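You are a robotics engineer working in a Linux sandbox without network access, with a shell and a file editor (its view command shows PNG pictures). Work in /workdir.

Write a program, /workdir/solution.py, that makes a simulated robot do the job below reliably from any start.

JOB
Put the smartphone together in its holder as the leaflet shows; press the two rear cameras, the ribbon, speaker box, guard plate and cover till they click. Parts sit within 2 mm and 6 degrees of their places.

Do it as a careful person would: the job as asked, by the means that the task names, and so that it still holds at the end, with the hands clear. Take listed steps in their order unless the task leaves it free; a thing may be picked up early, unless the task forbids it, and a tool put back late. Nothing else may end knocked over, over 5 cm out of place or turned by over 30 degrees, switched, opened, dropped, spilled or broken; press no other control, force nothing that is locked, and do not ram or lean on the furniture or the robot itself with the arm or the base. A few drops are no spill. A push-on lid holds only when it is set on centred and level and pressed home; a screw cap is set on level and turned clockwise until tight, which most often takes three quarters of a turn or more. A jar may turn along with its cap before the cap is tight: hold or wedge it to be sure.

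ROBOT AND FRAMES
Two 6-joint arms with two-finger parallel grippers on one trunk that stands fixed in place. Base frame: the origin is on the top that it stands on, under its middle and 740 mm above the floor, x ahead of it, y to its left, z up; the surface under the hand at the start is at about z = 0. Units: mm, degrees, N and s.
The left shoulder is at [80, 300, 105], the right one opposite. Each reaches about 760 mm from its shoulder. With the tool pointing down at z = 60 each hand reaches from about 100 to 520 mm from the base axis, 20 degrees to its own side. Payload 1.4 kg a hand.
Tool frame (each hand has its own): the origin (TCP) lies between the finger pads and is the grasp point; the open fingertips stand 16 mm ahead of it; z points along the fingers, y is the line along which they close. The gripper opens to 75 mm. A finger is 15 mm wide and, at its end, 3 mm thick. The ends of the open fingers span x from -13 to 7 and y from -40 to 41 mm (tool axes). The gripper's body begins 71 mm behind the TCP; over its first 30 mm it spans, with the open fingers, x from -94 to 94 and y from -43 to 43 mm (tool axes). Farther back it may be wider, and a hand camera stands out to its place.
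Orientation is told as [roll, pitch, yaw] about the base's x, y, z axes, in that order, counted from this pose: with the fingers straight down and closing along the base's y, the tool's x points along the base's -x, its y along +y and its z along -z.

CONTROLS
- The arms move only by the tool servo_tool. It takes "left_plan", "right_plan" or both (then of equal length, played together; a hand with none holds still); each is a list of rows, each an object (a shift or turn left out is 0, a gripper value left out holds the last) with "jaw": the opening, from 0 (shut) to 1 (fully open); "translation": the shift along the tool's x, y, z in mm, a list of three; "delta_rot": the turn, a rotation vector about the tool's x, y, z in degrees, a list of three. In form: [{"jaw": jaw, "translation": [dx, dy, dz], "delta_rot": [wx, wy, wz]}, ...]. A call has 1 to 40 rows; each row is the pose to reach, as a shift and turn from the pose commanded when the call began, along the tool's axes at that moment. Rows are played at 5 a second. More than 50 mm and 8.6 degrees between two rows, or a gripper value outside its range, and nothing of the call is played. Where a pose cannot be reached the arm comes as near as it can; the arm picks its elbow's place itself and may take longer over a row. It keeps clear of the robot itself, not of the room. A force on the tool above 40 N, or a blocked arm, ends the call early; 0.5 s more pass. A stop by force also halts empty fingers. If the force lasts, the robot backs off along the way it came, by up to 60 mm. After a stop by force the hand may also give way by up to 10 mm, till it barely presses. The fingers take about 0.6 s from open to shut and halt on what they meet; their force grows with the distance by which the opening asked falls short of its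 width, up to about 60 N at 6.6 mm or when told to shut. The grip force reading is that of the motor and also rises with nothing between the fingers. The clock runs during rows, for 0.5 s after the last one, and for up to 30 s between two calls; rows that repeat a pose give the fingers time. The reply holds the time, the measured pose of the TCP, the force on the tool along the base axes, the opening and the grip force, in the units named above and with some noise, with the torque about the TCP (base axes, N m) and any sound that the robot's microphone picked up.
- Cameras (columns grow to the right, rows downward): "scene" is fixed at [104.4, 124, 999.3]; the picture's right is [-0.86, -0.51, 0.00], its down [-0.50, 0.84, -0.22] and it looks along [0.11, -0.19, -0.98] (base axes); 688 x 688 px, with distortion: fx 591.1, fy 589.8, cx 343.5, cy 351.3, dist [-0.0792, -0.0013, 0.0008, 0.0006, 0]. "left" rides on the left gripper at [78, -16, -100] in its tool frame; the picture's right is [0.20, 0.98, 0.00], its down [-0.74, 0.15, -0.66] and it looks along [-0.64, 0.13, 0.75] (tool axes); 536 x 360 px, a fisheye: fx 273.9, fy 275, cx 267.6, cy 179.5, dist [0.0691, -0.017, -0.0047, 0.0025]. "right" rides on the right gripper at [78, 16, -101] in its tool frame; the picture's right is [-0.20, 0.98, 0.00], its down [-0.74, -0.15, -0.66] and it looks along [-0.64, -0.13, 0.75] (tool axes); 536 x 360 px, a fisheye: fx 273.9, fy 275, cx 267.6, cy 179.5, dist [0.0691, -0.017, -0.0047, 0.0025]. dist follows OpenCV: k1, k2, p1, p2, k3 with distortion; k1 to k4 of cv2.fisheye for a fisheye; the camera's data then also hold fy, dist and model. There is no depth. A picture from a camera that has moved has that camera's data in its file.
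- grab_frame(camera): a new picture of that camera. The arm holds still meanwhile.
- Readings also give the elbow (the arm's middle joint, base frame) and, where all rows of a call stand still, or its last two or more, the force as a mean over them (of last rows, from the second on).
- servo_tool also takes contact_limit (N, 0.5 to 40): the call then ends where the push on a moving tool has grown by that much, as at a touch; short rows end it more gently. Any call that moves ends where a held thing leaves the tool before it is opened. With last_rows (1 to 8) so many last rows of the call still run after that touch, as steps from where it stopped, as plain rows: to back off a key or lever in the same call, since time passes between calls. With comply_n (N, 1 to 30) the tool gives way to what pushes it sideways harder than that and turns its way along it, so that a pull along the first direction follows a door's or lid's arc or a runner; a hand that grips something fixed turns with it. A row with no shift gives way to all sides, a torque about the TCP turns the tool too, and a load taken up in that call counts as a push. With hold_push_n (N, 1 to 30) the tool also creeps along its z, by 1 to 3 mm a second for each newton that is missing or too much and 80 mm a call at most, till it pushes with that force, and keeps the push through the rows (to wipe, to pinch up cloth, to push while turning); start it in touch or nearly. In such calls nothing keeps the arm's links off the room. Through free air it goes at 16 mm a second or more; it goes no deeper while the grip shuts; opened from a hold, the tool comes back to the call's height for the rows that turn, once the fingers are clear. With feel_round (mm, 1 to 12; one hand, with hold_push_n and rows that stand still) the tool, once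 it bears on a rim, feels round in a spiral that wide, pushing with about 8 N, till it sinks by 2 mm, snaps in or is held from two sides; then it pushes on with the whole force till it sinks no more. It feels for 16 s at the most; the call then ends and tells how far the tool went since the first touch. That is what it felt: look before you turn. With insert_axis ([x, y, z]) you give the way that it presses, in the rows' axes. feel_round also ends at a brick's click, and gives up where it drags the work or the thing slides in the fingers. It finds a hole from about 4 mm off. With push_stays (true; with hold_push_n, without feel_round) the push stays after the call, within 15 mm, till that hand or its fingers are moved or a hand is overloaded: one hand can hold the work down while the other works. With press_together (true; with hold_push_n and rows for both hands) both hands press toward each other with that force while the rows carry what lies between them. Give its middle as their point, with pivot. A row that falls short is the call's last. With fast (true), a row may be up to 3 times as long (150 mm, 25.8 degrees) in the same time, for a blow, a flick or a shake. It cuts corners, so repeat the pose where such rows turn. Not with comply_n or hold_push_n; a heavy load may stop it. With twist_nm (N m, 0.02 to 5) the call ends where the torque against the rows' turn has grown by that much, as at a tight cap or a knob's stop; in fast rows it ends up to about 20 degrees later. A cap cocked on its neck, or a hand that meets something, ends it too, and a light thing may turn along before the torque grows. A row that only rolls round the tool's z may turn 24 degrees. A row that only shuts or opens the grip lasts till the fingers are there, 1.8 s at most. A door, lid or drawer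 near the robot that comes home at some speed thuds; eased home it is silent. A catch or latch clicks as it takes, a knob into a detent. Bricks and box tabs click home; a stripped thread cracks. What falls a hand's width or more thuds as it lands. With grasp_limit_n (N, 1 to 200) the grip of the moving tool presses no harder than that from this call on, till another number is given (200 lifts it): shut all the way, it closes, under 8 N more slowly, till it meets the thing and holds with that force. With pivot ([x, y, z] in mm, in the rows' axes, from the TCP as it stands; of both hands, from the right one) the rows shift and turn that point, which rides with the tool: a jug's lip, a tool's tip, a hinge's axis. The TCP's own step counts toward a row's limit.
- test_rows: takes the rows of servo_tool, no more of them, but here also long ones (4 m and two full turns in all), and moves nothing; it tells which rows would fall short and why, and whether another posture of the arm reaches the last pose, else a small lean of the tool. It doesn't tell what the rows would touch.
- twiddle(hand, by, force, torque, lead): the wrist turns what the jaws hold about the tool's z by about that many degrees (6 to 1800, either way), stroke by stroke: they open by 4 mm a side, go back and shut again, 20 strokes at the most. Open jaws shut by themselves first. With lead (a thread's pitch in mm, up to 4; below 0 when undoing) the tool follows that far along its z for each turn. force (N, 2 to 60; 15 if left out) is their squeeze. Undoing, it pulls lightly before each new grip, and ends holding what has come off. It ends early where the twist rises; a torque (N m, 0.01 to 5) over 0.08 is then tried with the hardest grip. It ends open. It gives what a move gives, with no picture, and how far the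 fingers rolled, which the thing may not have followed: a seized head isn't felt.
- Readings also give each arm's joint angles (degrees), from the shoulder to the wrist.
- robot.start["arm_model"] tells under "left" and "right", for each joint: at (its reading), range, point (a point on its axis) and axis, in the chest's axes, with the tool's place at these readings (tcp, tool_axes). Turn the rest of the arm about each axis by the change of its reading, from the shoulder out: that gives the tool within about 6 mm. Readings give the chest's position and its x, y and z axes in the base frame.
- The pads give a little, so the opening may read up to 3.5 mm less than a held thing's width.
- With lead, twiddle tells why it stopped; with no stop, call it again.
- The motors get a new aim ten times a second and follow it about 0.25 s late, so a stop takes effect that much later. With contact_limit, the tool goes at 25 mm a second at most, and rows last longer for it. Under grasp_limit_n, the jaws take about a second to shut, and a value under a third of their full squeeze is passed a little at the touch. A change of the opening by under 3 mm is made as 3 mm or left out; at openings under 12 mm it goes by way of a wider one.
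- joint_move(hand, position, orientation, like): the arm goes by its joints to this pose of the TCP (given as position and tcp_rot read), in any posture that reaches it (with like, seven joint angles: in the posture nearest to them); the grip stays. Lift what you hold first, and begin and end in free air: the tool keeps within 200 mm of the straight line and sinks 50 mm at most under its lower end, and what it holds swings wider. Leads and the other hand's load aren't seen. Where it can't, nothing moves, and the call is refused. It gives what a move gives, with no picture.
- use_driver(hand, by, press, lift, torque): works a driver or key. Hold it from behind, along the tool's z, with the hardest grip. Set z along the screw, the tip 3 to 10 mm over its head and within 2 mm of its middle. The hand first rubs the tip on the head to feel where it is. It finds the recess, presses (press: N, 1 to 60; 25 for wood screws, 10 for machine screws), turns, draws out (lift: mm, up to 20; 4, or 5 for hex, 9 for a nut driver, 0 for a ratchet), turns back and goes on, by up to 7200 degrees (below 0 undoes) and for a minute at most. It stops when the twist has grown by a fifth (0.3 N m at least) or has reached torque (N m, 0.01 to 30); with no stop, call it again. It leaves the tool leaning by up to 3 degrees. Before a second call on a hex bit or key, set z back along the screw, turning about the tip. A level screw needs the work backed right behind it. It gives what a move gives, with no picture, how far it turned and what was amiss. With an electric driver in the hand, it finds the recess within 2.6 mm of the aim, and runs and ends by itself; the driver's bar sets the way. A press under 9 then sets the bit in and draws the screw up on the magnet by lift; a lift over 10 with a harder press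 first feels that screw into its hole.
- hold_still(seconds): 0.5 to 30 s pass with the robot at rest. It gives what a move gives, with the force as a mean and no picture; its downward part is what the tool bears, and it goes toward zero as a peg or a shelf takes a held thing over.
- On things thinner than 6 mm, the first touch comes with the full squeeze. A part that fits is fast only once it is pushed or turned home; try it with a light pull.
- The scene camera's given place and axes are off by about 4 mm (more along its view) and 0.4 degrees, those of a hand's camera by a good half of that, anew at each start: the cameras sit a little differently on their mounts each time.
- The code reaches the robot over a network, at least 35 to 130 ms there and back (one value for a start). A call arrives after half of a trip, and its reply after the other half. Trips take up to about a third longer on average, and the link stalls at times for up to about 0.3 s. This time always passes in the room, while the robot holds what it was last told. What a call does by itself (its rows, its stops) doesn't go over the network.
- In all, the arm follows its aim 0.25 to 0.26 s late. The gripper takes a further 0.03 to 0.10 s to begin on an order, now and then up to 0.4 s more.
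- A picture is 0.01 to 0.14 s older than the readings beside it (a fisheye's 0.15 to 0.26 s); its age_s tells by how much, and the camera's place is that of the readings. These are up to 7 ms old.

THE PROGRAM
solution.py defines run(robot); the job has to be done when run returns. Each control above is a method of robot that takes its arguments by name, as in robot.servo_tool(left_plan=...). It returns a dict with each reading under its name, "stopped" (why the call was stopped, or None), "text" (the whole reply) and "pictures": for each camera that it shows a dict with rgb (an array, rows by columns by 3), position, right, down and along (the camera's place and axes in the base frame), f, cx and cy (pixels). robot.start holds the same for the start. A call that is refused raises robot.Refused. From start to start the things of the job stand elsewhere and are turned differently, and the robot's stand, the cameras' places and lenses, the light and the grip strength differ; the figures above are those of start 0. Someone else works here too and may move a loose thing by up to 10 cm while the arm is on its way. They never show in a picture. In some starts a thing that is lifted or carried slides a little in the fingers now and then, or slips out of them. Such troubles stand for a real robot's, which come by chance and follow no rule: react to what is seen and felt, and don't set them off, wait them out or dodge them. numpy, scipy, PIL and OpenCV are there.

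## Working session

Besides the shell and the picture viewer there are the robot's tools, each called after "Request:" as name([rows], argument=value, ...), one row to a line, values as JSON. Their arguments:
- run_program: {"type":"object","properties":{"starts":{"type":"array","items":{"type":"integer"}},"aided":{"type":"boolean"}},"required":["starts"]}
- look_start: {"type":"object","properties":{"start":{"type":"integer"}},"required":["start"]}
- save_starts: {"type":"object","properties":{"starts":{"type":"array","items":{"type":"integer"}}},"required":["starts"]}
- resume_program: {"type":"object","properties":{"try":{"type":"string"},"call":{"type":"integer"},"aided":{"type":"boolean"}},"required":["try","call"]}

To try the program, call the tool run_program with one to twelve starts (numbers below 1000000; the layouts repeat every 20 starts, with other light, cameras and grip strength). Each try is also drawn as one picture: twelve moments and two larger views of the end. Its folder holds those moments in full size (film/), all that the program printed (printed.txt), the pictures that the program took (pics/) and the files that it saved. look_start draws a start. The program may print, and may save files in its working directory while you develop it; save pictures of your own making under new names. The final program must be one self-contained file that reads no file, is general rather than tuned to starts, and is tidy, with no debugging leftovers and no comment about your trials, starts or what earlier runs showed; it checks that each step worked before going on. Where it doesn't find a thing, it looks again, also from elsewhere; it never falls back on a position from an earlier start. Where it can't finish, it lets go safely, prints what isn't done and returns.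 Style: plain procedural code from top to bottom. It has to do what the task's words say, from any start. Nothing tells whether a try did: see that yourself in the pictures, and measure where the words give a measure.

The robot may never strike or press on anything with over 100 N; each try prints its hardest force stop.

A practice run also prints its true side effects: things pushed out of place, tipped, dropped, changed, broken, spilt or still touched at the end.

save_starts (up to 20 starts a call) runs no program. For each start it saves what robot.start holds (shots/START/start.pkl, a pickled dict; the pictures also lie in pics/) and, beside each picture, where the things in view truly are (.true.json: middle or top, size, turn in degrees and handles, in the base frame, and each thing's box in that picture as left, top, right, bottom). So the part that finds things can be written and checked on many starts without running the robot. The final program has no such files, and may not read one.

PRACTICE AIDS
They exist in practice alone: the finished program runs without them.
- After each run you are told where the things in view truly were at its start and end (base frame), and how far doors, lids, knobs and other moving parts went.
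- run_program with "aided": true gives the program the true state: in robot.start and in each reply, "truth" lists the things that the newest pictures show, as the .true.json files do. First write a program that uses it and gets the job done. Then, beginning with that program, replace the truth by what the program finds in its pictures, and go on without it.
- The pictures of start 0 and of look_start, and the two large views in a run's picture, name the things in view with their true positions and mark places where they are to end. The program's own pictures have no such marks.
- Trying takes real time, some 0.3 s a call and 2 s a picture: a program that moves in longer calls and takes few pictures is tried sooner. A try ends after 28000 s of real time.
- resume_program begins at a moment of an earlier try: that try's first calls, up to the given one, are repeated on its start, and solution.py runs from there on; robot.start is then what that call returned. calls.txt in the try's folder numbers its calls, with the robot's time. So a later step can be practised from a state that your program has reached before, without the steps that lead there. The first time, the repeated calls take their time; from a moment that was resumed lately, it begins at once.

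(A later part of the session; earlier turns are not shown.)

View /tmp/v.png

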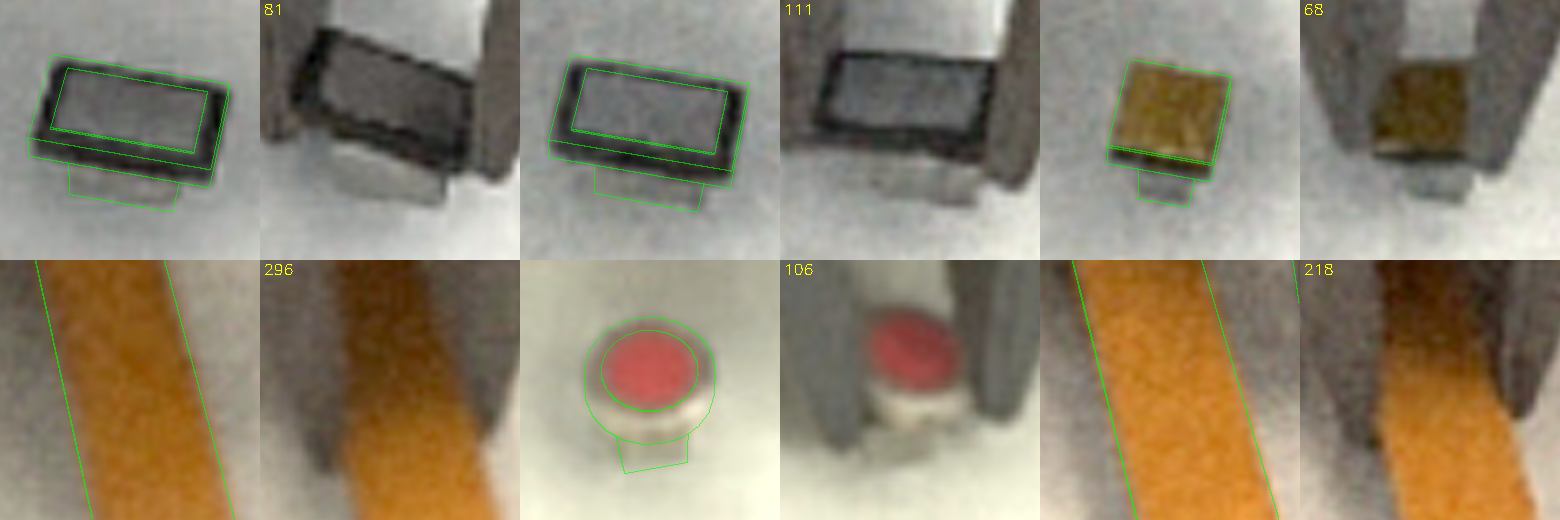

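```bash
cd /workdir && ls && wc -l src/* && cat mk.sh && cat src/10_geometry.py src/20_models.py
```

```text
__pycache__
dev
mk.sh
pics
runs
shots
solution.py
src
start0
  133 src/10_geometry.py
  109 src/20_models.py
  231 src/30_vision.py
  164 src/40_arms.py
  116 src/50_moves.py
  136 src/60_seeing.py
  127 src/65_finding.py
   70 src/70_placing.py
  131 src/80_planning.py
  186 src/90_job.py
 1403 total
#!/bin/sh
cd /workdir
if [ -n "$1" ]; then (cat src/[0-9]*.py dev/harness.py dev/spies.py; for f in "$@"; do [ $f = - ] || cat dev/$f.py; done) > solution.py; else cat src/[0-9]*.py > solution.py; fi
python -m py_compile solution.py
import cv2
import numpy as np
from scipy.ndimage import gaussian_filter1d
from scipy.optimize import linprog
from scipy.spatial import ConvexHull
from scipy.spatial.transform import Rotation


    """The thing named is not where it was thought to be."""


class Mishap(Exception):
    """A step did not work."""


# ---------------------------------------------------------------- poses


def pose(shift=(0, 0, 0), turn=(0, 0, 0)):
    """4 x 4 pose from a shift (mm) and a rotation vector (degrees)."""
    T = np.eye(4)
    T[:3, :3] = cv2.Rodrigues(np.radians(np.array(turn, float)))[0]
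    T[:3, 3] = shift
    return T


def flat(x, y, z=0.0, yaw=0.0):
    return pose((x, y, z), (0, 0, yaw))


def inv(T):
    return np.linalg.inv(T)


def apply(T, points):
    return np.asarray(points, float) @ T[:3, :3].T + T[:3, 3]


def turn_of(T):
    return np.degrees(cv2.Rodrigues(T[:3, :3].copy())[0].ravel())


def gap_to(A, B):
    """Shift and turn, along the outer axes, that take pose B to pose A."""
    return np.r_[A[:3, 3] - B[:3, 3], turn_of(A @ inv(B))]


def yaw_of(T):
    return np.degrees(np.arctan2(T[1, 0], T[0, 0]))


def tilt_of(T):
    return np.degrees(np.arccos(np.clip(T[2, 2], -1, 1)))


def wrap(angle, period=360):
    return (angle + period / 2) % period - period / 2


# ---------------------------------------------------------------- solid models


def solid(corners, colour, side=None, rims=()):
    """A convex solid: its planes, bounding ball, colours and the outlines worth tracking.

    A colour with a fourth number, 1, is that of a metal, which may look much brighter or darker."""
    corners, top = np.array(corners, float), np.r_[colour, 0.0][:4]
    middle = (corners.min(0) + corners.max(0)) / 2
    return {'planes': np.unique(ConvexHull(corners).equations.round(6), axis=0), 'middle': middle,
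            'radius': np.linalg.norm(corners - middle, axis=1).max(), 'rims': rims, 'top': top,
            'side': top * (0.6, 0.6, 0.6, 1) if side is None else np.r_[side, 0.0][:4]}


def prism(outline, z0, z1, colour, side=None):
    foot, top = (np.c_[outline, np.full(len(outline), z)] for z in (z0, z1))
    return [solid(np.r_[foot, top], colour, side, (top, foot) if z1 - z0 > 0.7 else (top,))]


def box(x0, x1, y0, y1, z0, z1, colour, side=None):
    return prism([(x0, y0), (x1, y0), (x1, y1), (x0, y1)], z0, z1, colour, side)


def block(width, depth, z0, z1, colour, side=None, x=0, y=0):
    return box(x - width / 2, x + width / 2, y - depth / 2, y + depth / 2, z0, z1, colour, side)


def disc(x, y, radius, z0, z1, colour, side=None):
    a = np.arange(20) * np.pi / 10
    return prism(np.c_[x + radius * np.cos(a), y + radius * np.sin(a)], z0, z1, colour, side)


def rounded(width, depth, radius):
    a = np.radians([90 * k + b for k in range(4) for b in (0, 22.5, 45, 67.5, 90)])
    signs = np.repeat([(1, 1), (-1, 1), (-1, -1), (1, -1)], 5, axis=0)
    return signs * (width / 2 - radius, depth / 2 - radius) + radius * np.c_[np.cos(a), np.sin(a)]


def clipped(width, depth, cut, corner):
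    """A rectangle with one corner (0 to 3, counter-clockwise from -x, -y) cut off."""
    points = np.roll([(-1, -1), (1, -1), (1, 1), (-1, 1)], -corner, axis=0) * (width / 2, depth / 2)
    ends = [points[0] + cut * np.sign(points[k] - points[0]) for k in (3, 1)]
    return np.r_[ends, points[1:]]


def ring(outer, inner, z0, z1, colour, side=None):
    n = len(outer)
    return [s for k in range(n) for s in prism([outer[k], outer[(k + 1) % n], inner[(k + 1) % n], inner[k]], z0, z1, colour, side)]


def pocket(x, y, width, depth, wall, z0, z1, colour, side=None):
    signs = np.array([(-1, -1), (1, -1), (1, 1), (-1, 1)])
    inner = signs * (width / 2, depth / 2) + (x, y)
    return ring(inner + signs * wall, inner, z0, z1, colour, side)


def model(solids, spacing):
    """Solids together with points, about `spacing` apart, along their outlines."""
    points, tangents, edge = [], [], []
    for k, s in enumerate(solids):
        for level, rim in enumerate(s['rims']):
            for j, (a, b) in enumerate(zip(rim, np.roll(rim, -1, axis=0))):
                length = np.linalg.norm(b - a)
                if length < 1.7 and len(rim) < 10:
                    continue
                n = max(1, int((length - 1) / spacing))
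                for t in (np.arange(n) + 1) / (n + 1):
                    points.append(a + (b - a) * t)
                    tangents.append((b - a) / length)
                    edge.append((k, level, j, t))
    return {'solids': solids, 'points': np.array(points), 'tangents': np.array(tangents), 'edge': np.array(edge)}


# ---------------------------------------------------------------- the things of the job
# All in mm. The holder and the rests have their origin on the table, parts under their middle; x runs from the
# phone's top to its bottom end.

WOOD, RED, BLUE, GREY, BLACK = (175, 135, 85), (175, 75, 50), (55, 78, 108), (155, 152, 150), (38, 37, 36)
STEEL, GOLD, COPPER, SLATE, TEAL = (165, 163, 160, 1), (190, 150, 65), (185, 125, 90), (92, 94, 96), (45, 125, 135)
GREEN, NAVY, LENS, PALE, CREAM = (45, 110, 65), (45, 95, 125), (30, 42, 85), (165, 167, 163), (185, 172, 148)
TAPE, WHITE, RUBBER, BRONZE = (75, 73, 70), (205, 203, 192), (48, 46, 44), (150, 138, 115, 1)
DARK, SHADE = (54, 53, 52), (27, 26, 26)
FLOOR = 11
# The pockets of the frame: x, y, width and depth.
POCKETS = {'large camera': (-62.3, 23.2, 14, 14), 'small camera': (-47.5, 23.2, 11, 11), 'coin motor': (58, 24.2, 11, 11),
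           'selfie camera': (-64.8, 8.6, 9, 9), 'ear speaker': (-64.8, -6.7, 9, 15)}

SHAPES = {
    'holder': model(
        block(220, 150, 0, 1.2, RED) + block(183.9, 89.8, 1, 7.9, BLUE, BLUE)
        + [s for x in (-1, 1) for y in (-1, 1) for s in disc(85 * x, 38 * y, 3, 8, 9.4, STEEL)]
        + [s for x in (-1, 1) for y in (-1, 1) for s in block(24, 7, 7, 10.4, BLUE, BLUE, x=50 * x, y=36.9 * y)]
        + [s for x in (-1, 1) for s in block(7, 44, 7, 10.4, BLUE, BLUE, x=76 * x)], 5),
    'frame': model(
        prism(rounded(143, 65, 9), 9, FLOOR, GREY)
        + ring(rounded(144.3, 66, 8.1), rounded(140, 61.8, 6.1), 9, 14.7, DARK, SHADE)
        + [s for y in (-1, 1) for s in block(55, 10, FLOOR, FLOOR + 0.1, TAPE, x=9.5, y=14 * y)]
        + box(-27.1, -25.5, -32, 32, FLOOR, 13.4, DARK, SHADE) + box(44.3, 45.8, -32, 32, FLOOR, 13.5, DARK, SHADE)
        + box(-26, 45, 28.6, 32, FLOOR, 13.6, GREY) + box(-26, 45, -32, -28.5, FLOOR, 13.4, GREY)
        + box(45, 71, 16.5, 18, FLOOR, 13.4, DARK, SHADE)
        + prism([(-71, -15), (-71, -27), (-66, -32), (-59.4, -32), (-59.4, -15)], FLOOR, 12.8, DARK, SHADE)
        + [s for y in (-19.8, -26.9) for s in disc(-65.1, y, 1.7, 12, 14.0, GOLD)]
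        + [s for place in POCKETS.values() for s in pocket(*place, 0.65, FLOOR, 12.1, DARK, SHADE)], 2.5),
    'coin motor': model(disc(0, 0, 5, 0, 2.6, BRONZE, BRONZE) + disc(0, 0, 3.7, 2.2, 2.7, (165, 50, 42)), 1),
    'selfie camera': model(block(8, 8, 0, 2.4, BLACK) + block(8, 8, 2.4, 2.7, GOLD + (1,)), 1),
    'ear speaker': model(block(8, 14, 0, 2.5, BLACK) + block(5.7, 11, 2.2, 2.7, (115, 115, 118, 1)), 1),
    'socket board': model(
        prism(clipped(23.7, 47, 3.2, 1), 0, 0.6, GREEN)
        + box(-11.6, -4, 4.3, 12.5, 0, 2.3, BLACK) + box(4.4, 11.3, 3.2, 11.3, 0, 2.5, STEEL)
        + block(4.2, 9.7, 0, 1.9, BLACK, x=-7.1, y=-12.6) + block(1.1, 9.4, 1.5, 2, GOLD, x=-7.1, y=-12.6), 2),
    'motherboard': model(
        block(31.7, 45.9, 0, 0.5, NAVY, y=-7.8) + box(2.8, 15.9, 15, 31, 0, 0.5, NAVY)
        + box(-15.2, 15, -10.7, 4, 0, 2.4, STEEL) + box(4.8, 13.5, 17.2, 28, 0, 2.1, STEEL)
        + box(-13.8, 2, -27.8, -12.7, 0, 2.1, COPPER)
        + block(4.6, 10.4, 0, 2.2, BLACK, x=9.4, y=-20.2) + block(1.2, 9.4, 1.8, 2.3, GOLD, x=9.4, y=-20.2), 2),
    'small camera': model(
        block(10, 10, 0, 5, DARK, SHADE) + disc(0, 0, 3.6, 4, 6.4, DARK, SHADE) + disc(0, 0, 2.3, 6.1, 6.6, LENS), 1),
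    'large camera': model(
        block(13, 13, 0, 0.6, BLACK) + block(12.3, 12.3, 0.6, 5.8, (175, 173, 170, 1), (130, 130, 128, 1))
        + disc(0, 0, 5.3, 5, 7, BLACK) + disc(0, 0, 4, 6.7, 7.2, LENS), 1),
    'pouch battery': model(
        block(68.4, 55.4, 0, 3.75, (160, 165, 168, 1)) + box(-34.3, -26.5, -27.9, 27.9, 0, 3.8, (200, 170, 35))
        + box(-33.5, -28.5, 12.1, 21.1, 3.6, 4.2, BLACK), 3),
    'link ribbon': model(
        block(80, 10.1, 1, 1.4, (180, 115, 60))
        + [s for x in (-1, 1) for s in block(5.7, 11.1, -0.5, 1.4, WHITE, BLACK, x=42.5 * x)], 2),
    'guard plate': model(
        prism(clipped(31.7, 45.4, 4.2, 0), 0, 1.1, SLATE)
        + box(-11.1, 11.9, -18.1, -5.1, 1, 1.4, COPPER) + pocket(4, 8, 14.3, 14.3, 0.7, 0, 2.3, BLACK), 2),
    'speaker box': model(
        prism(clipped(23.7, 42.9, 4.5, 2), 0, 1.75, (48, 47, 45)) + box(-6.4, 7.5, 2, 17, 1.6, 2.2, STEEL)
        + [s for x in (-1, 1) for s in disc(7 * x, -17, 1.5, 1.6, 2.2, GOLD)], 2),
    'finger reader': model(disc(0, 0, 6.1, 0, 2.2, STEEL) + disc(0, 0, 5.7, 1.9, 2.4, WHITE), 1),
    'rear cover': model(
        prism(rounded(146.8, 68.9, 9.3), 0, 6.8, TEAL, (28, 62, 62))
        + prism(rounded(32.1, 17.4, 3.4) + (-55.5, 23.3), 6, 8.4, BLACK)
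        + disc(-62.3, 23.3, 5.6, 8.2, 8.8, STEEL) + disc(-62.3, 23.3, 4.4, 8.3, 8.9, LENS)
        + disc(-47.5, 23.3, 4.2, 8.2, 8.8, STEEL) + disc(-47.5, 23.3, 3.1, 8.3, 8.9, LENS), 3),
}
# Each part's rest, its place there, and the size and offset of the pedestal under it.
ON_REST = {
    'coin motor': ('large rest', (52, 70, 11.8), (5.1, 5.1, 0)),
    'socket board': ('large rest', (-41.9, -15.2, 11.8), (14.3, 29.4, 0.2)),
    'pouch battery': ('large rest', (-32, 70, 11.8), (47.5, 36.9, 0)),
    'link ribbon': ('large rest', (0, -85, 10.5), (65.1, 6.4, 0)),
    'speaker box': ('large rest', (38, -14.9, 11.8), (14.2, 27.6, 0)),
    'selfie camera': ('small rest', (0, -15, 11.8), (4.1, 4.1, 0)),
    'ear speaker': ('small rest', (-55, -15, 11.8), (4.1, 8.4, 0)),
    'motherboard': ('small rest', (-42.2, 71, 11.8), (19.3, 31.5, -5.7)),
    'small camera': ('small rest', (35, -80, 11.8), (6, 6, 0)),
    'large camera': ('small rest', (-40, -80, 11.8), (8.2, 8.2, 0)),
    'guard plate': ('small rest', (38, 68, 11.8), (19.5, 30.9, 1.1)),
    'finger reader': ('small rest', (55, -15, 11.8), (7.1, 7.1, 0)),
}


def rest(name, colour):
    pedestals = [block(width, depth, 4, 11, colour, x=x, y=y + offset)[0]
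                 for where, (x, y, _), (width, depth, offset) in ON_REST.values() if where == name]
    return model(block(169.1, 229.1, 0, 4, colour) + pedestals, 3)


RESTS = {'small rest': rest('small rest', PALE), 'large rest': rest('large rest', CREAM)}
SHAPES.update(RESTS)

# A finger's cross-sections: z, then x of its far and near side, how far its far side stands back, and its thickness.
FINGER_CUTS = ((15.0, -3.8, 6.5, 0, 2.7), (10.1, -9.5, 6.5, 0, 3.7), (-12.0, -29.4, 6.5, 0.9, 7.5),
               (-50, -60.7, 6.6, 2.8, 23.2), (-72, -60.7, 6.6, 2.8, 34))
TIP = FINGER_CUTS[0][0]


def finger(side):
    cuts = [np.array([(far, side * back, z), (near, 0, z), (near, side * thick, z), (far, side * (back + 1.5), z)])
            for z, far, near, back, thick in FINGER_CUTS]
    return model([solid(np.r_[a, b], RUBBER, RUBBER, (np.r_[a[:2], b[1::-1]], np.r_[a[2:], b[:1:-1]]) if a[0, 2] > -40 else ())
                  for a, b in zip(cuts, cuts[1:])], 1.5)


FINGERS = {side: finger(side) for side in (-1, 1)}
PALM = model(box(-30, 18, -62, 62, -130, -64, RUBBER, RUBBER), 50)
```

```bash
cd /workdir && cat src/30_vision.py src/40_arms.py
```

```text
# ---------------------------------------------------------------- cameras


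def project(lens, X):
    """Pixels of points given in the camera's axes."""
    d = lens['dist']
    r = np.hypot(X[..., 0], X[..., 1]) + 1e-9
    if lens['model'] == 'fisheye':
        a = np.arctan2(r, X[..., 2])
        s = a * (1 + a * a * (d[0] + a * a * (d[1] + a * a * (d[2] + a * a * d[3])))) / r
        x, y = X[..., 0] * s, X[..., 1] * s
    else:
        z = np.maximum(X[..., 2], r * 0.7)
        x, y = X[..., 0] / z, X[..., 1] / z
        q = x * x + y * y
        s = 1 + q * (d[0] + q * (d[1] + q * d[4]))
        x, y = x * s + 2 * d[2] * x * y + d[3] * (q + 2 * x * x), y * s + d[2] * (q + 2 * y * y) + 2 * d[3] * x * y
    return np.stack([lens['f'] * x + lens['cx'], lens['fy'] * y + lens['cy']], -1)


def rays_of(lens, pixels):
    """Unit rays through the pixels of a hand camera."""
    d = lens['dist']
    x, y = (pixels[..., 0] - lens['cx']) / lens['f'], (pixels[..., 1] - lens['cy']) / lens['fy']
    r = np.hypot(x, y) + 1e-9
    a = r
    for _ in range(5):
        a = r / (1 + a * a * (d[0] + a * a * (d[1] + a * a * (d[2] + a * a * d[3]))))
    return np.stack([x / r * np.sin(a), y / r * np.sin(a), np.cos(a)], -1)


def camera_pose(picture):
    T = np.eye(4)
    T[:3, :3] = Rotation.from_matrix(np.array([picture['right'], picture['down'], picture['along']]).T).as_matrix()
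    T[:3, 3] = picture['position']
    return T


def sample(image, pixels):
    pixels = pixels.astype(np.float32)
    return cv2.remap(image, pixels[..., 0], pixels[..., 1], cv2.INTER_CUBIC, borderMode=cv2.BORDER_REPLICATE)


def cast(rays, bodies):
    """Colour, distance and body number met by each ray. Bodies are (model, pose in the camera's axes)."""
    shape = rays.shape[:-1]
    rays = rays.reshape(-1, 3)
    colour = np.tile(np.r_[WOOD, 0.0], (len(rays), 1))
    depth, owner = np.full(len(rays), np.inf), np.full(len(rays), -1)
    for number, (body, T) in enumerate(bodies):
        eye, local = inv(T)[:3, 3], rays @ T[:3, :3]
        for s in body['solids']:
            away = s['middle'] - eye
            clear = away @ away - s['radius'] ** 2
            near = np.flatnonzero(local @ away > np.sqrt(clear)) if clear > 0 else np.arange(len(rays))
            if not len(near):
                continue
            normals = s['planes'][:, :3]
            slope = normals @ local[near].T + 1e-12
            t = -(normals @ eye + s['planes'][:, 3])[:, None] / slope
            entries = np.where(slope < 0, t, -np.inf)
            enter, leave = entries.max(0), np.where(slope > 0, t, np.inf).min(0)
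            hit = (enter < leave) & (enter > 0) & (enter < depth[near])
            on_top = normals[entries[:, hit].argmax(0), 2] > 0.9
            depth[near[hit]], owner[near[hit]] = enter[hit], number
            colour[near[hit]] = np.where(on_top[:, None], s['top'], s['side'])
    return colour.reshape(shape + (4,)), depth.reshape(shape), owner.reshape(shape)


# ---------------------------------------------------------------- fitting models to edges

GAMMA = 2.0  # blur acts on the light itself, so bright areas grow at the cost of dark ones


def edge_scores(view, bodies, movers, reach, blur=0.8):
    """How well the picture matches the models across each visible edge point of the bodies `movers`, for
    shifts of up to `reach` pixels."""
    lens = view['lens']
    X = np.concatenate([apply(bodies[k][1], bodies[k][0]['points']) for k in movers])
    along = np.concatenate([bodies[k][0]['tangents'] @ bodies[k][1][:3, :3].T for k in movers])
    source = np.concatenate([[(k, j) for j in range(len(bodies[k][0]['points']))] for k in movers])
    at = project(lens, X)
    height, width = view['image'].shape[:2]
    keep = np.flatnonzero((at > 4).all(1) & (at < (width - 5, height - 5)).all(1))
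    distance = np.linalg.norm(X[keep], axis=1)
    keep = keep[cast(X[keep] / distance[:, None], bodies)[1] > distance - 0.05]
    if len(keep) < 3:
        return None
    X, at, source = X[keep], at[keep], source[keep]
    along = project(lens, X + 0.1 * along[keep]) - at
    along /= np.linalg.norm(along, axis=1, keepdims=True) + 1e-9
    across = along[:, ::-1] * (1, -1)
    step = blur / 2
    half = np.arange(-8.5, 9) * step
    colours = cast(rays_of(lens, at[:, None] + half[:, None] * across[:, None]), bodies)[0]
    colours = np.array([colours[..., :3] * (1 + shine * colours[..., 3:]) for shine in (-0.4, 0.25)])
    own = np.linalg.norm(colours[:, :, 9] - colours[:, :, 8], axis=2)
    expected = np.diff(gaussian_filter1d(colours ** GAMMA, 2.2, axis=2, mode='nearest') ** (1 / GAMMA), axis=2)
    window = np.exp(-0.5 * (np.arange(-8, 9) / 4.0) ** 2)[:, None]
    n = int(np.ceil(reach / step))
    line = at[:, None] + (np.arange(-8.5 - n, 9 + n) * step)[:, None] * across[:, None]
    seen = sum(sample(view['image'], line + k * blur * along[:, None]) for k in (-1, 0, 1)) / 3
    seen = np.diff(gaussian_filter1d(seen, 2 * np.sqrt(max(0.1, 1 - (0.8 / blur) ** 2)), axis=1, mode='nearest'), axis=1)
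    seen = np.lib.stride_tricks.sliding_window_view(seen, 17, axis=1)
    strength = np.sqrt((window * expected ** 2).sum((2, 3))) + 1e-6
    match = (np.einsum('nsck,vnkc->vns', seen, window * expected) / strength[..., None]).max(0)
    energy = np.einsum('nsck,k->ns', seen ** 2, window[:, 0])
    good = ((own > 20) & (strength > 6)).any(0)
    if good.sum() < 3:
        return None
    return {'X': X[good], 'at': at[good], 'across': across[good], 'source': source[good], 'step': step,
            'match': match[good], 'score': (match / np.sqrt(energy + 30))[good]}


def pixel_shifts(view, edges, T):
    """Pixels by which each edge point moves across its edge per mm and degree of pose T, in T's own axes."""
    columns = []
    for unit in np.eye(6) * 0.01:
        moved = apply(T @ pose(unit[:3], unit[3:]) @ inv(T), edges['X'])
        columns.append(((project(view['lens'], moved) - edges['at']) * edges['across']).sum(1) / 0.01)
    return np.array(columns).T


def nearest_peaks(edges, guess, radius):
    """Shift, in pixels, and score of the best match within `radius` of each guess."""
    match, step = edges['match'], edges['step']
    shifts = (np.arange(match.shape[1]) - match.shape[1] // 2) * step
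    peak = np.zeros(match.shape, bool)
    peak[:, 1:-1] = (match[:, 1:-1] >= match[:, :-2]) & (match[:, 1:-1] > match[:, 2:])
    merit = np.where(peak & (edges['score'] > 0.45), edges['score'], 0) * np.maximum(0, 1 - ((shifts - guess[:, None]) / radius) ** 2)
    k, rows = np.clip(merit.argmax(1), 1, len(shifts) - 2), np.arange(len(match))
    a, b, c = (match[rows, k + j] for j in (-1, 0, 1))
    fine = np.clip(0.5 * (a - c) / np.minimum(a - 2 * b + c, -1e-6), -1, 1)
    return shifts[k] + fine * step, np.where(merit[rows, k] > 0, edges['score'][rows, k], 0)


def best_guess(edges, spread, reach):
    """The change of pose, of many tried, under which the most edge points find a match."""
    J, merits = edges['shifts'], np.maximum(edges['score'], 0) ** 2
    scale = np.minimum(spread, reach / 2 / (np.sqrt((J ** 2).mean(0)) + 1e-6))
    best, last, rng = np.zeros((1, 6)), merits.shape[1] - 1, np.random.default_rng(0)
    for shrink in (1, 0.5, 0.25, 0.12):
        tries = np.r_[best, best[rng.integers(len(best), size=1500)] + rng.normal(size=(1500, 6)) * scale * shrink]
        k = np.clip(np.rint(tries @ J.T / edges['step']).astype(int) + last // 2, 0, last)
        merit = merits[np.arange(len(J)), k].mean(1) - 0.004 * ((tries / spread) ** 2).sum(1)
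        best = tries[np.argsort(-merit)[:12]]
    return best[0]


def fit(views, bodies, movers, pivot, spread, reach):
    """The motion of the bodies `movers`, as one, that lays their edges on those of the pictures.

    `spread` is the doubt about their pose (3 x mm, 3 x degrees) in the axes of `pivot`, and `reach` how many pixels
    away edges are sought. Also returns the share of the edge points that were confirmed."""
    spread, total, motion = np.maximum(spread, 1e-3), np.zeros(6), np.eye(4)
    for r in [r for r in (reach, reach / 3) if r > 3.5] + [3.0, 1.6]:
        found = []
        for view in views:
            to_camera = inv(view['camera'])
            posed = [(body, to_camera @ motion @ T if k in movers else to_camera @ T) for k, (body, T) in enumerate(bodies)]
            edges = edge_scores(view, posed + view['blockers'], movers, r + 1, max(0.8, r / 10))
            if edges is not None:
                found.append({**edges, 'shifts': pixel_shifts(view, edges, to_camera @ motion @ pivot)})
        if not found:
            return motion, 0.0
        edges = {key: np.concatenate([e[key] for e in found]) for key in ('match', 'score', 'shifts')}
        J, edges['step'] = edges['shifts'], found[0]['step']
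        change = best_guess(edges, spread, r) if r == reach and r > 3.5 else np.zeros(6)
        for radius in np.geomspace(min(r, 4.0), max(1.0, min(r, 4.0) / 2.5), 5):
            shift, score = nearest_peaks(edges, J @ change, radius * 1.3)
            miss = shift - J @ change
            weight = score ** 3 / (1 + (miss / (radius / 3)) ** 2) / 0.4 ** 2
            normal = J.T @ (weight[:, None] * J) + np.diag(spread ** -2.0)
            change = np.linalg.solve(normal, J.T @ (weight * shift) - total / spread ** 2)
        motion, total = motion @ pivot @ pose(change[:3], change[3:]) @ inv(pivot), total + change
    return motion, np.mean((score > 0.6) & (abs(miss) < 0.7))


# ---------------------------------------------------------------- searching a picture


def tints(image, valid, width):
    """Hue, saturation and local brightness, each as a difference from the surroundings."""
    logs = np.log(np.maximum(image, 0) + 20).astype(np.float32)
    planes = np.dstack([logs[..., 0] - logs[..., 1], logs[..., 2] - logs[..., 1], logs[..., 1] / 2]) * valid[..., None]
    weight = cv2.GaussianBlur(valid.astype(np.float32), (0, 0), width) + 1e-4
    return ((planes - cv2.GaussianBlur(planes, (0, 0), width) / weight[..., None]) * valid[..., None]).astype(np.float32)


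def ground_grid(half, step):
    x, y = np.meshgrid(*(np.arange(-int(h / step), int(h / step) + 1) * step for h in half))
    return np.dstack([x, y, np.zeros_like(x)])


def search(view, bodies, area, half, count):
    """Where the bodies, posed about their common origin, are seen within `half` (x, y) of the pose `area` and on
    its plane, in any heading. Returns the poses of the `count` best matches, the best first."""
    size = abs(np.concatenate([apply(T, body['points']) for body, T in bodies])).max(0)
    step = max(0.6, np.sqrt(size[0] * size[1]) / 20)
    grid = ground_grid(size[:2] + 5 * step, step / 3)
    rays = grid - (0, 0, 3000)
    colours, _, owner = cast(rays / np.linalg.norm(rays, axis=2, keepdims=True), [(b, pose((0, 0, -3000)) @ T) for b, T in bodies])
    colours = cv2.GaussianBlur(np.where(owner[..., None] < 0, WOOD, colours[..., :3]), (0, 0), 2.5)
    reach = int(np.hypot(*size[:2]) / step) + 6
    points = ground_grid(np.array(half) + reach * step, step)
    X = apply(inv(view['camera']) @ area, points + (0, 0, size[2] * 0.7))
    at = project(view['lens'], X)
    height, width = view['image'].shape[:2]
    valid = (at > 1).all(2) & (at < (width - 2, height - 2)).all(2) & (X[..., 2] > 0.4 * np.linalg.norm(X, axis=2))
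    if view['blockers']:
        clear = cast(X / np.linalg.norm(X, axis=2, keepdims=True), view['blockers'])[2] < 0
        valid &= cv2.erode(clear.astype(np.uint8), np.ones((3, 3))) > 0
    image = tints(cv2.GaussianBlur(sample(cv2.GaussianBlur(view['image'], (0, 0), 0.8), at), (0, 0), 0.6), valid, 5)
    energy = (image ** 2).sum(2)
    best, heading = -1.0, 0
    for yaw in range(-180, 180, 6):
        spots = apply(flat(0, 0, 0, -yaw), ground_grid([(reach + 0.5) * step] * 2, step))[..., :2] * 3 / step
        inside = (abs(spots) < np.array(grid.shape[1::-1]) // 2).all(2)
        pattern = tints(sample(colours, spots + np.array(grid.shape[1::-1]) // 2), inside, 5)
        own = (pattern ** 2).sum()
        local = np.maximum(cv2.matchTemplate(energy, inside.astype(np.float32), cv2.TM_CCORR), 0)
        score = cv2.matchTemplate(image, pattern, cv2.TM_CCORR) / np.sqrt(own * (local + 0.1 * own))
        best, heading = np.maximum(best, score), np.where(score > best, yaw, heading)
    found = []
    for _ in range(count):
        row, column = np.unravel_index(best.argmax(), best.shape)
        found.append(area @ flat(*points[row + reach, column + reach], heading[row, column]))
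        cv2.circle(best, (int(column), int(row)), int(max(min(size[:2]), 8) / step), -1, -1)
    return found


# ---------------------------------------------------------------- arms

DOWN = np.diag([-1.0, 1.0, -1.0, 1.0])
FULL_GAP = 75.0
STIFFNESS = np.array([1.4, 1.4, 1.4, 0.17, 0.17, 0.17])  # N m per degree


def tool_pose(reply, side):
    T = pose(reply[side + '_position'])
    T[:3, :3] = Rotation.from_euler('xyz', reply[side + '_tcp_rot'], degrees=True).as_matrix()
    return T @ DOWN


def make_arm(robot, side, things):
    spec, chest = robot.start['arm_model'][side], np.array(robot.start['chest position'])
    joints = [k for k, axis in enumerate(spec['axis']) if any(axis)]
    axes, tool = np.array(spec['axis'])[joints], pose(chest + spec['tcp'])
    tool[:3, :3] = Rotation.from_matrix(np.array(spec['tool_axes']).T).as_matrix()
    arm = {'robot': robot, 'side': side, 'things': things, 'sees': {}, 'clicks': 0, 'parked': False, 'tool': tool,
           'chance': np.random.default_rng(0),
           'axes': axes / np.linalg.norm(axes, axis=1, keepdims=True), 'points': np.array(spec['point'])[joints] + chest,
           'zero': np.array(spec['at'])[joints], 'limits': np.array(spec['range'])[joints]}
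    arm['joints'] = arm['zero']
    note(arm, robot.start)
    arm['aim'], arm['trail'] = arm['joints'], {-1: np.zeros(6), 1: np.zeros(6)}
    arm['mount'] = inv(arm['pose']) @ camera_pose(robot.start['pictures'][side])
    return arm


def forward(arm, q):
    """The tool's pose at the joint angles q, and the fingertips' shift and turn per degree of each joint."""
    T, axes, points = np.eye(4), [], []
    for axis, point, angle in zip(arm['axes'], arm['points'], q - arm['zero']):
        axes.append(T[:3, :3] @ axis)
        points.append(apply(T, point))
        step = pose(turn=axis * angle)
        step[:3, 3] = point - step[:3, :3] @ point
        T = T @ step
    T = T @ arm['tool']
    return T, np.c_[np.radians(np.cross(axes, apply(T, (0, 0, TIP)) - points)), axes].T


def inverse(arm, goal, q=None):
    """Joint angles that put the tool at `goal`, or None."""
    if q is None:
        away = goal[:2, 3] - arm['points'][0, :2]
        heading, sense = np.degrees(np.arctan2(away[1], away[0])), arm['axes'][0, 2]
        q = np.array([heading * sense, 35, 90, 55, 90, wrap(heading - yaw_of(goal @ DOWN)) * sense])
    tip = pose((0, 0, TIP))
    for _ in range(25):
        T, J = forward(arm, q)
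        miss = gap_to(goal @ tip, T @ tip)
        if abs(miss).max() < 0.002:
            return np.r_[q[:5], wrap(q[5])]
        step = np.linalg.solve(J.T @ J + 1e-4 * np.eye(6), J.T @ miss)
        q = q + step * min(1, 20 / abs(step).max())
    return None


def friction(arm, q):
    """Degrees by which each joint trails its aim; at the shoulder this grows with the reach."""
    return np.array([0.37, -0.195 * forward(arm, q)[1][2, 1], 0.88, 0.58, 0.68, 0.6])


def from_foot(arm, T):
    """Level distance of a pose from the axis on which the arm stands."""
    return np.linalg.norm(T[:2, 3] - arm['points'][0, :2])


def leeway(arm, q):
    """Degrees, or steps of 3 mm, that the joints keep from their limits and the hand from the arm's own foot."""
    if q is None:
        return -np.inf
    return min((q - arm['limits'][:, 0]).min(), (arm['limits'][:, 1] - q).min(), 2 * (146 - q[2]),
               (from_foot(arm, forward(arm, q)[0] @ arm['mount']) - 82) / 3)


def clicked(reply):
    return 'snap' in reply['text'] or 'click' in reply['text']


def note(arm, reply):
    side = arm['side']
    arm['pose'], arm['gap'] = tool_pose(reply, side), reply[side + '_finger_gap']
    arm['force'] = np.array(reply.get(side + '_mean force', reply[side + '_contact_force']))
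    arm['clicks'] += clicked(reply)
    q = inverse(arm, arm['pose'], arm['joints'])
    arm['joints'] = np.delete(reply[side + '_joint angles'], 2) if q is None else q


def order(arm, control, **arguments):
    """Use one of the robot's controls and take note of its readings."""
    try:
        reply = getattr(arm['robot'], control)(**arguments)
    except arm['robot'].Refused as refusal:
        raise Mishap(refusal)
    note(arm, reply)
    return reply


def play(arm, aims, gap=None, **options):
    """Send the arm through a list of joint aims, a row each.

    Raises Gone if the held part slips out, and Mishap if the move is cut short in any other way."""
    path = [arm['aim']]
    for q in np.clip(aims, *(arm['limits'] + (0.3, -0.3)).T):
        way = gap_to(forward(arm, q)[0], forward(arm, path[-1])[0])
        count = 1 + int(max(np.linalg.norm(way[:3]) / 46, np.linalg.norm(way[3:]) / 8.2))
        path += list(np.linspace(path[-1], q, count + 1)[1:])
    for first in range(1, len(path), 40):
        start, rows = forward(arm, arm['aim'])[0], []
        for q in path[first:first + 40]:
            step = inv(start) @ forward(arm, q)[0]
            rows.append({'translation': step[:3, 3].tolist(), 'delta_rot': turn_of(step).tolist()})
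            if gap is not None:
                rows[-1]['jaw'] = float(np.clip(gap / FULL_GAP, 0, 1))
        reply = order(arm, 'servo_tool', **{arm['side'] + '_plan': rows}, **options)
        trouble = reply['stopped'] or 'out of reach' in reply['text'] and 'out of reach'
        arm['aim'], arm['parked'] = arm['joints'] if trouble else q, False
        if trouble:
            raise Gone(held_by(arm)) if 'left the tool' in trouble and held_by(arm) else Mishap(trouble)


def reset_aim(arm, q):
    """Tell the arm its pose outright, so that the rows that follow start from a known aim."""
    T = forward(arm, q)[0]
    angles = Rotation.from_matrix((T @ DOWN)[:3, :3]).as_euler('xyz', degrees=True)
    order(arm, 'joint_move', hand=arm['side'], position=T[:3, 3].tolist(), orientation=angles.tolist(), like=np.insert(q, 2, 0).tolist())
    arm['aim'] = q


def steps(arm, start, end, stride):
    """Joint angles from `start` to `end`, with the tool's height changing evenly and no step too long."""
    heights = [forward(arm, q)[0][2, 3] for q in (start, end)]
    count = 1
    while True:
        path, poses = [], [forward(arm, start)[0]]
        for t in np.arange(1, count + 1) / count:
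            q = start + (end - start) * t
            T = forward(arm, q)[0]
            T[2, 3] = np.interp(t, (0, 1), heights)
            level = inverse(arm, T, q)
            path.append(level if leeway(arm, level) > 1 else q)
            poses.append(forward(arm, path[-1])[0])
        gaps = np.array([gap_to(a, b) for a, b in zip(poses, poses[1:])])
        excess = max(np.linalg.norm(gaps[:, :3], axis=1).max() / stride, np.linalg.norm(gaps[:, 3:], axis=1).max() / 7.5)
        if excess <= 1:
            return path
        count = max(count + 1, int(np.ceil(count * excess)))


def glide(arm, stops, stride=36.0):
    """Aims that take the arm from where it stands through the stops, each joint led by as much as it trails."""
    aims, lead = [], np.zeros(6)
    here = stuck = arm['joints']
    for stop in stops:
        for q in steps(arm, here, stop, stride):
            moving = abs(q - stuck) > 0.1
            before, lead = lead, np.where(moving, np.sign(q - stuck) * friction(arm, q), lead)
            aims += [here + lead] * int(abs(lead - before)[1:4].max() > 0.5) + [q + lead]
            here, stuck = q, np.where(moving, q, stuck)
    return aims
```

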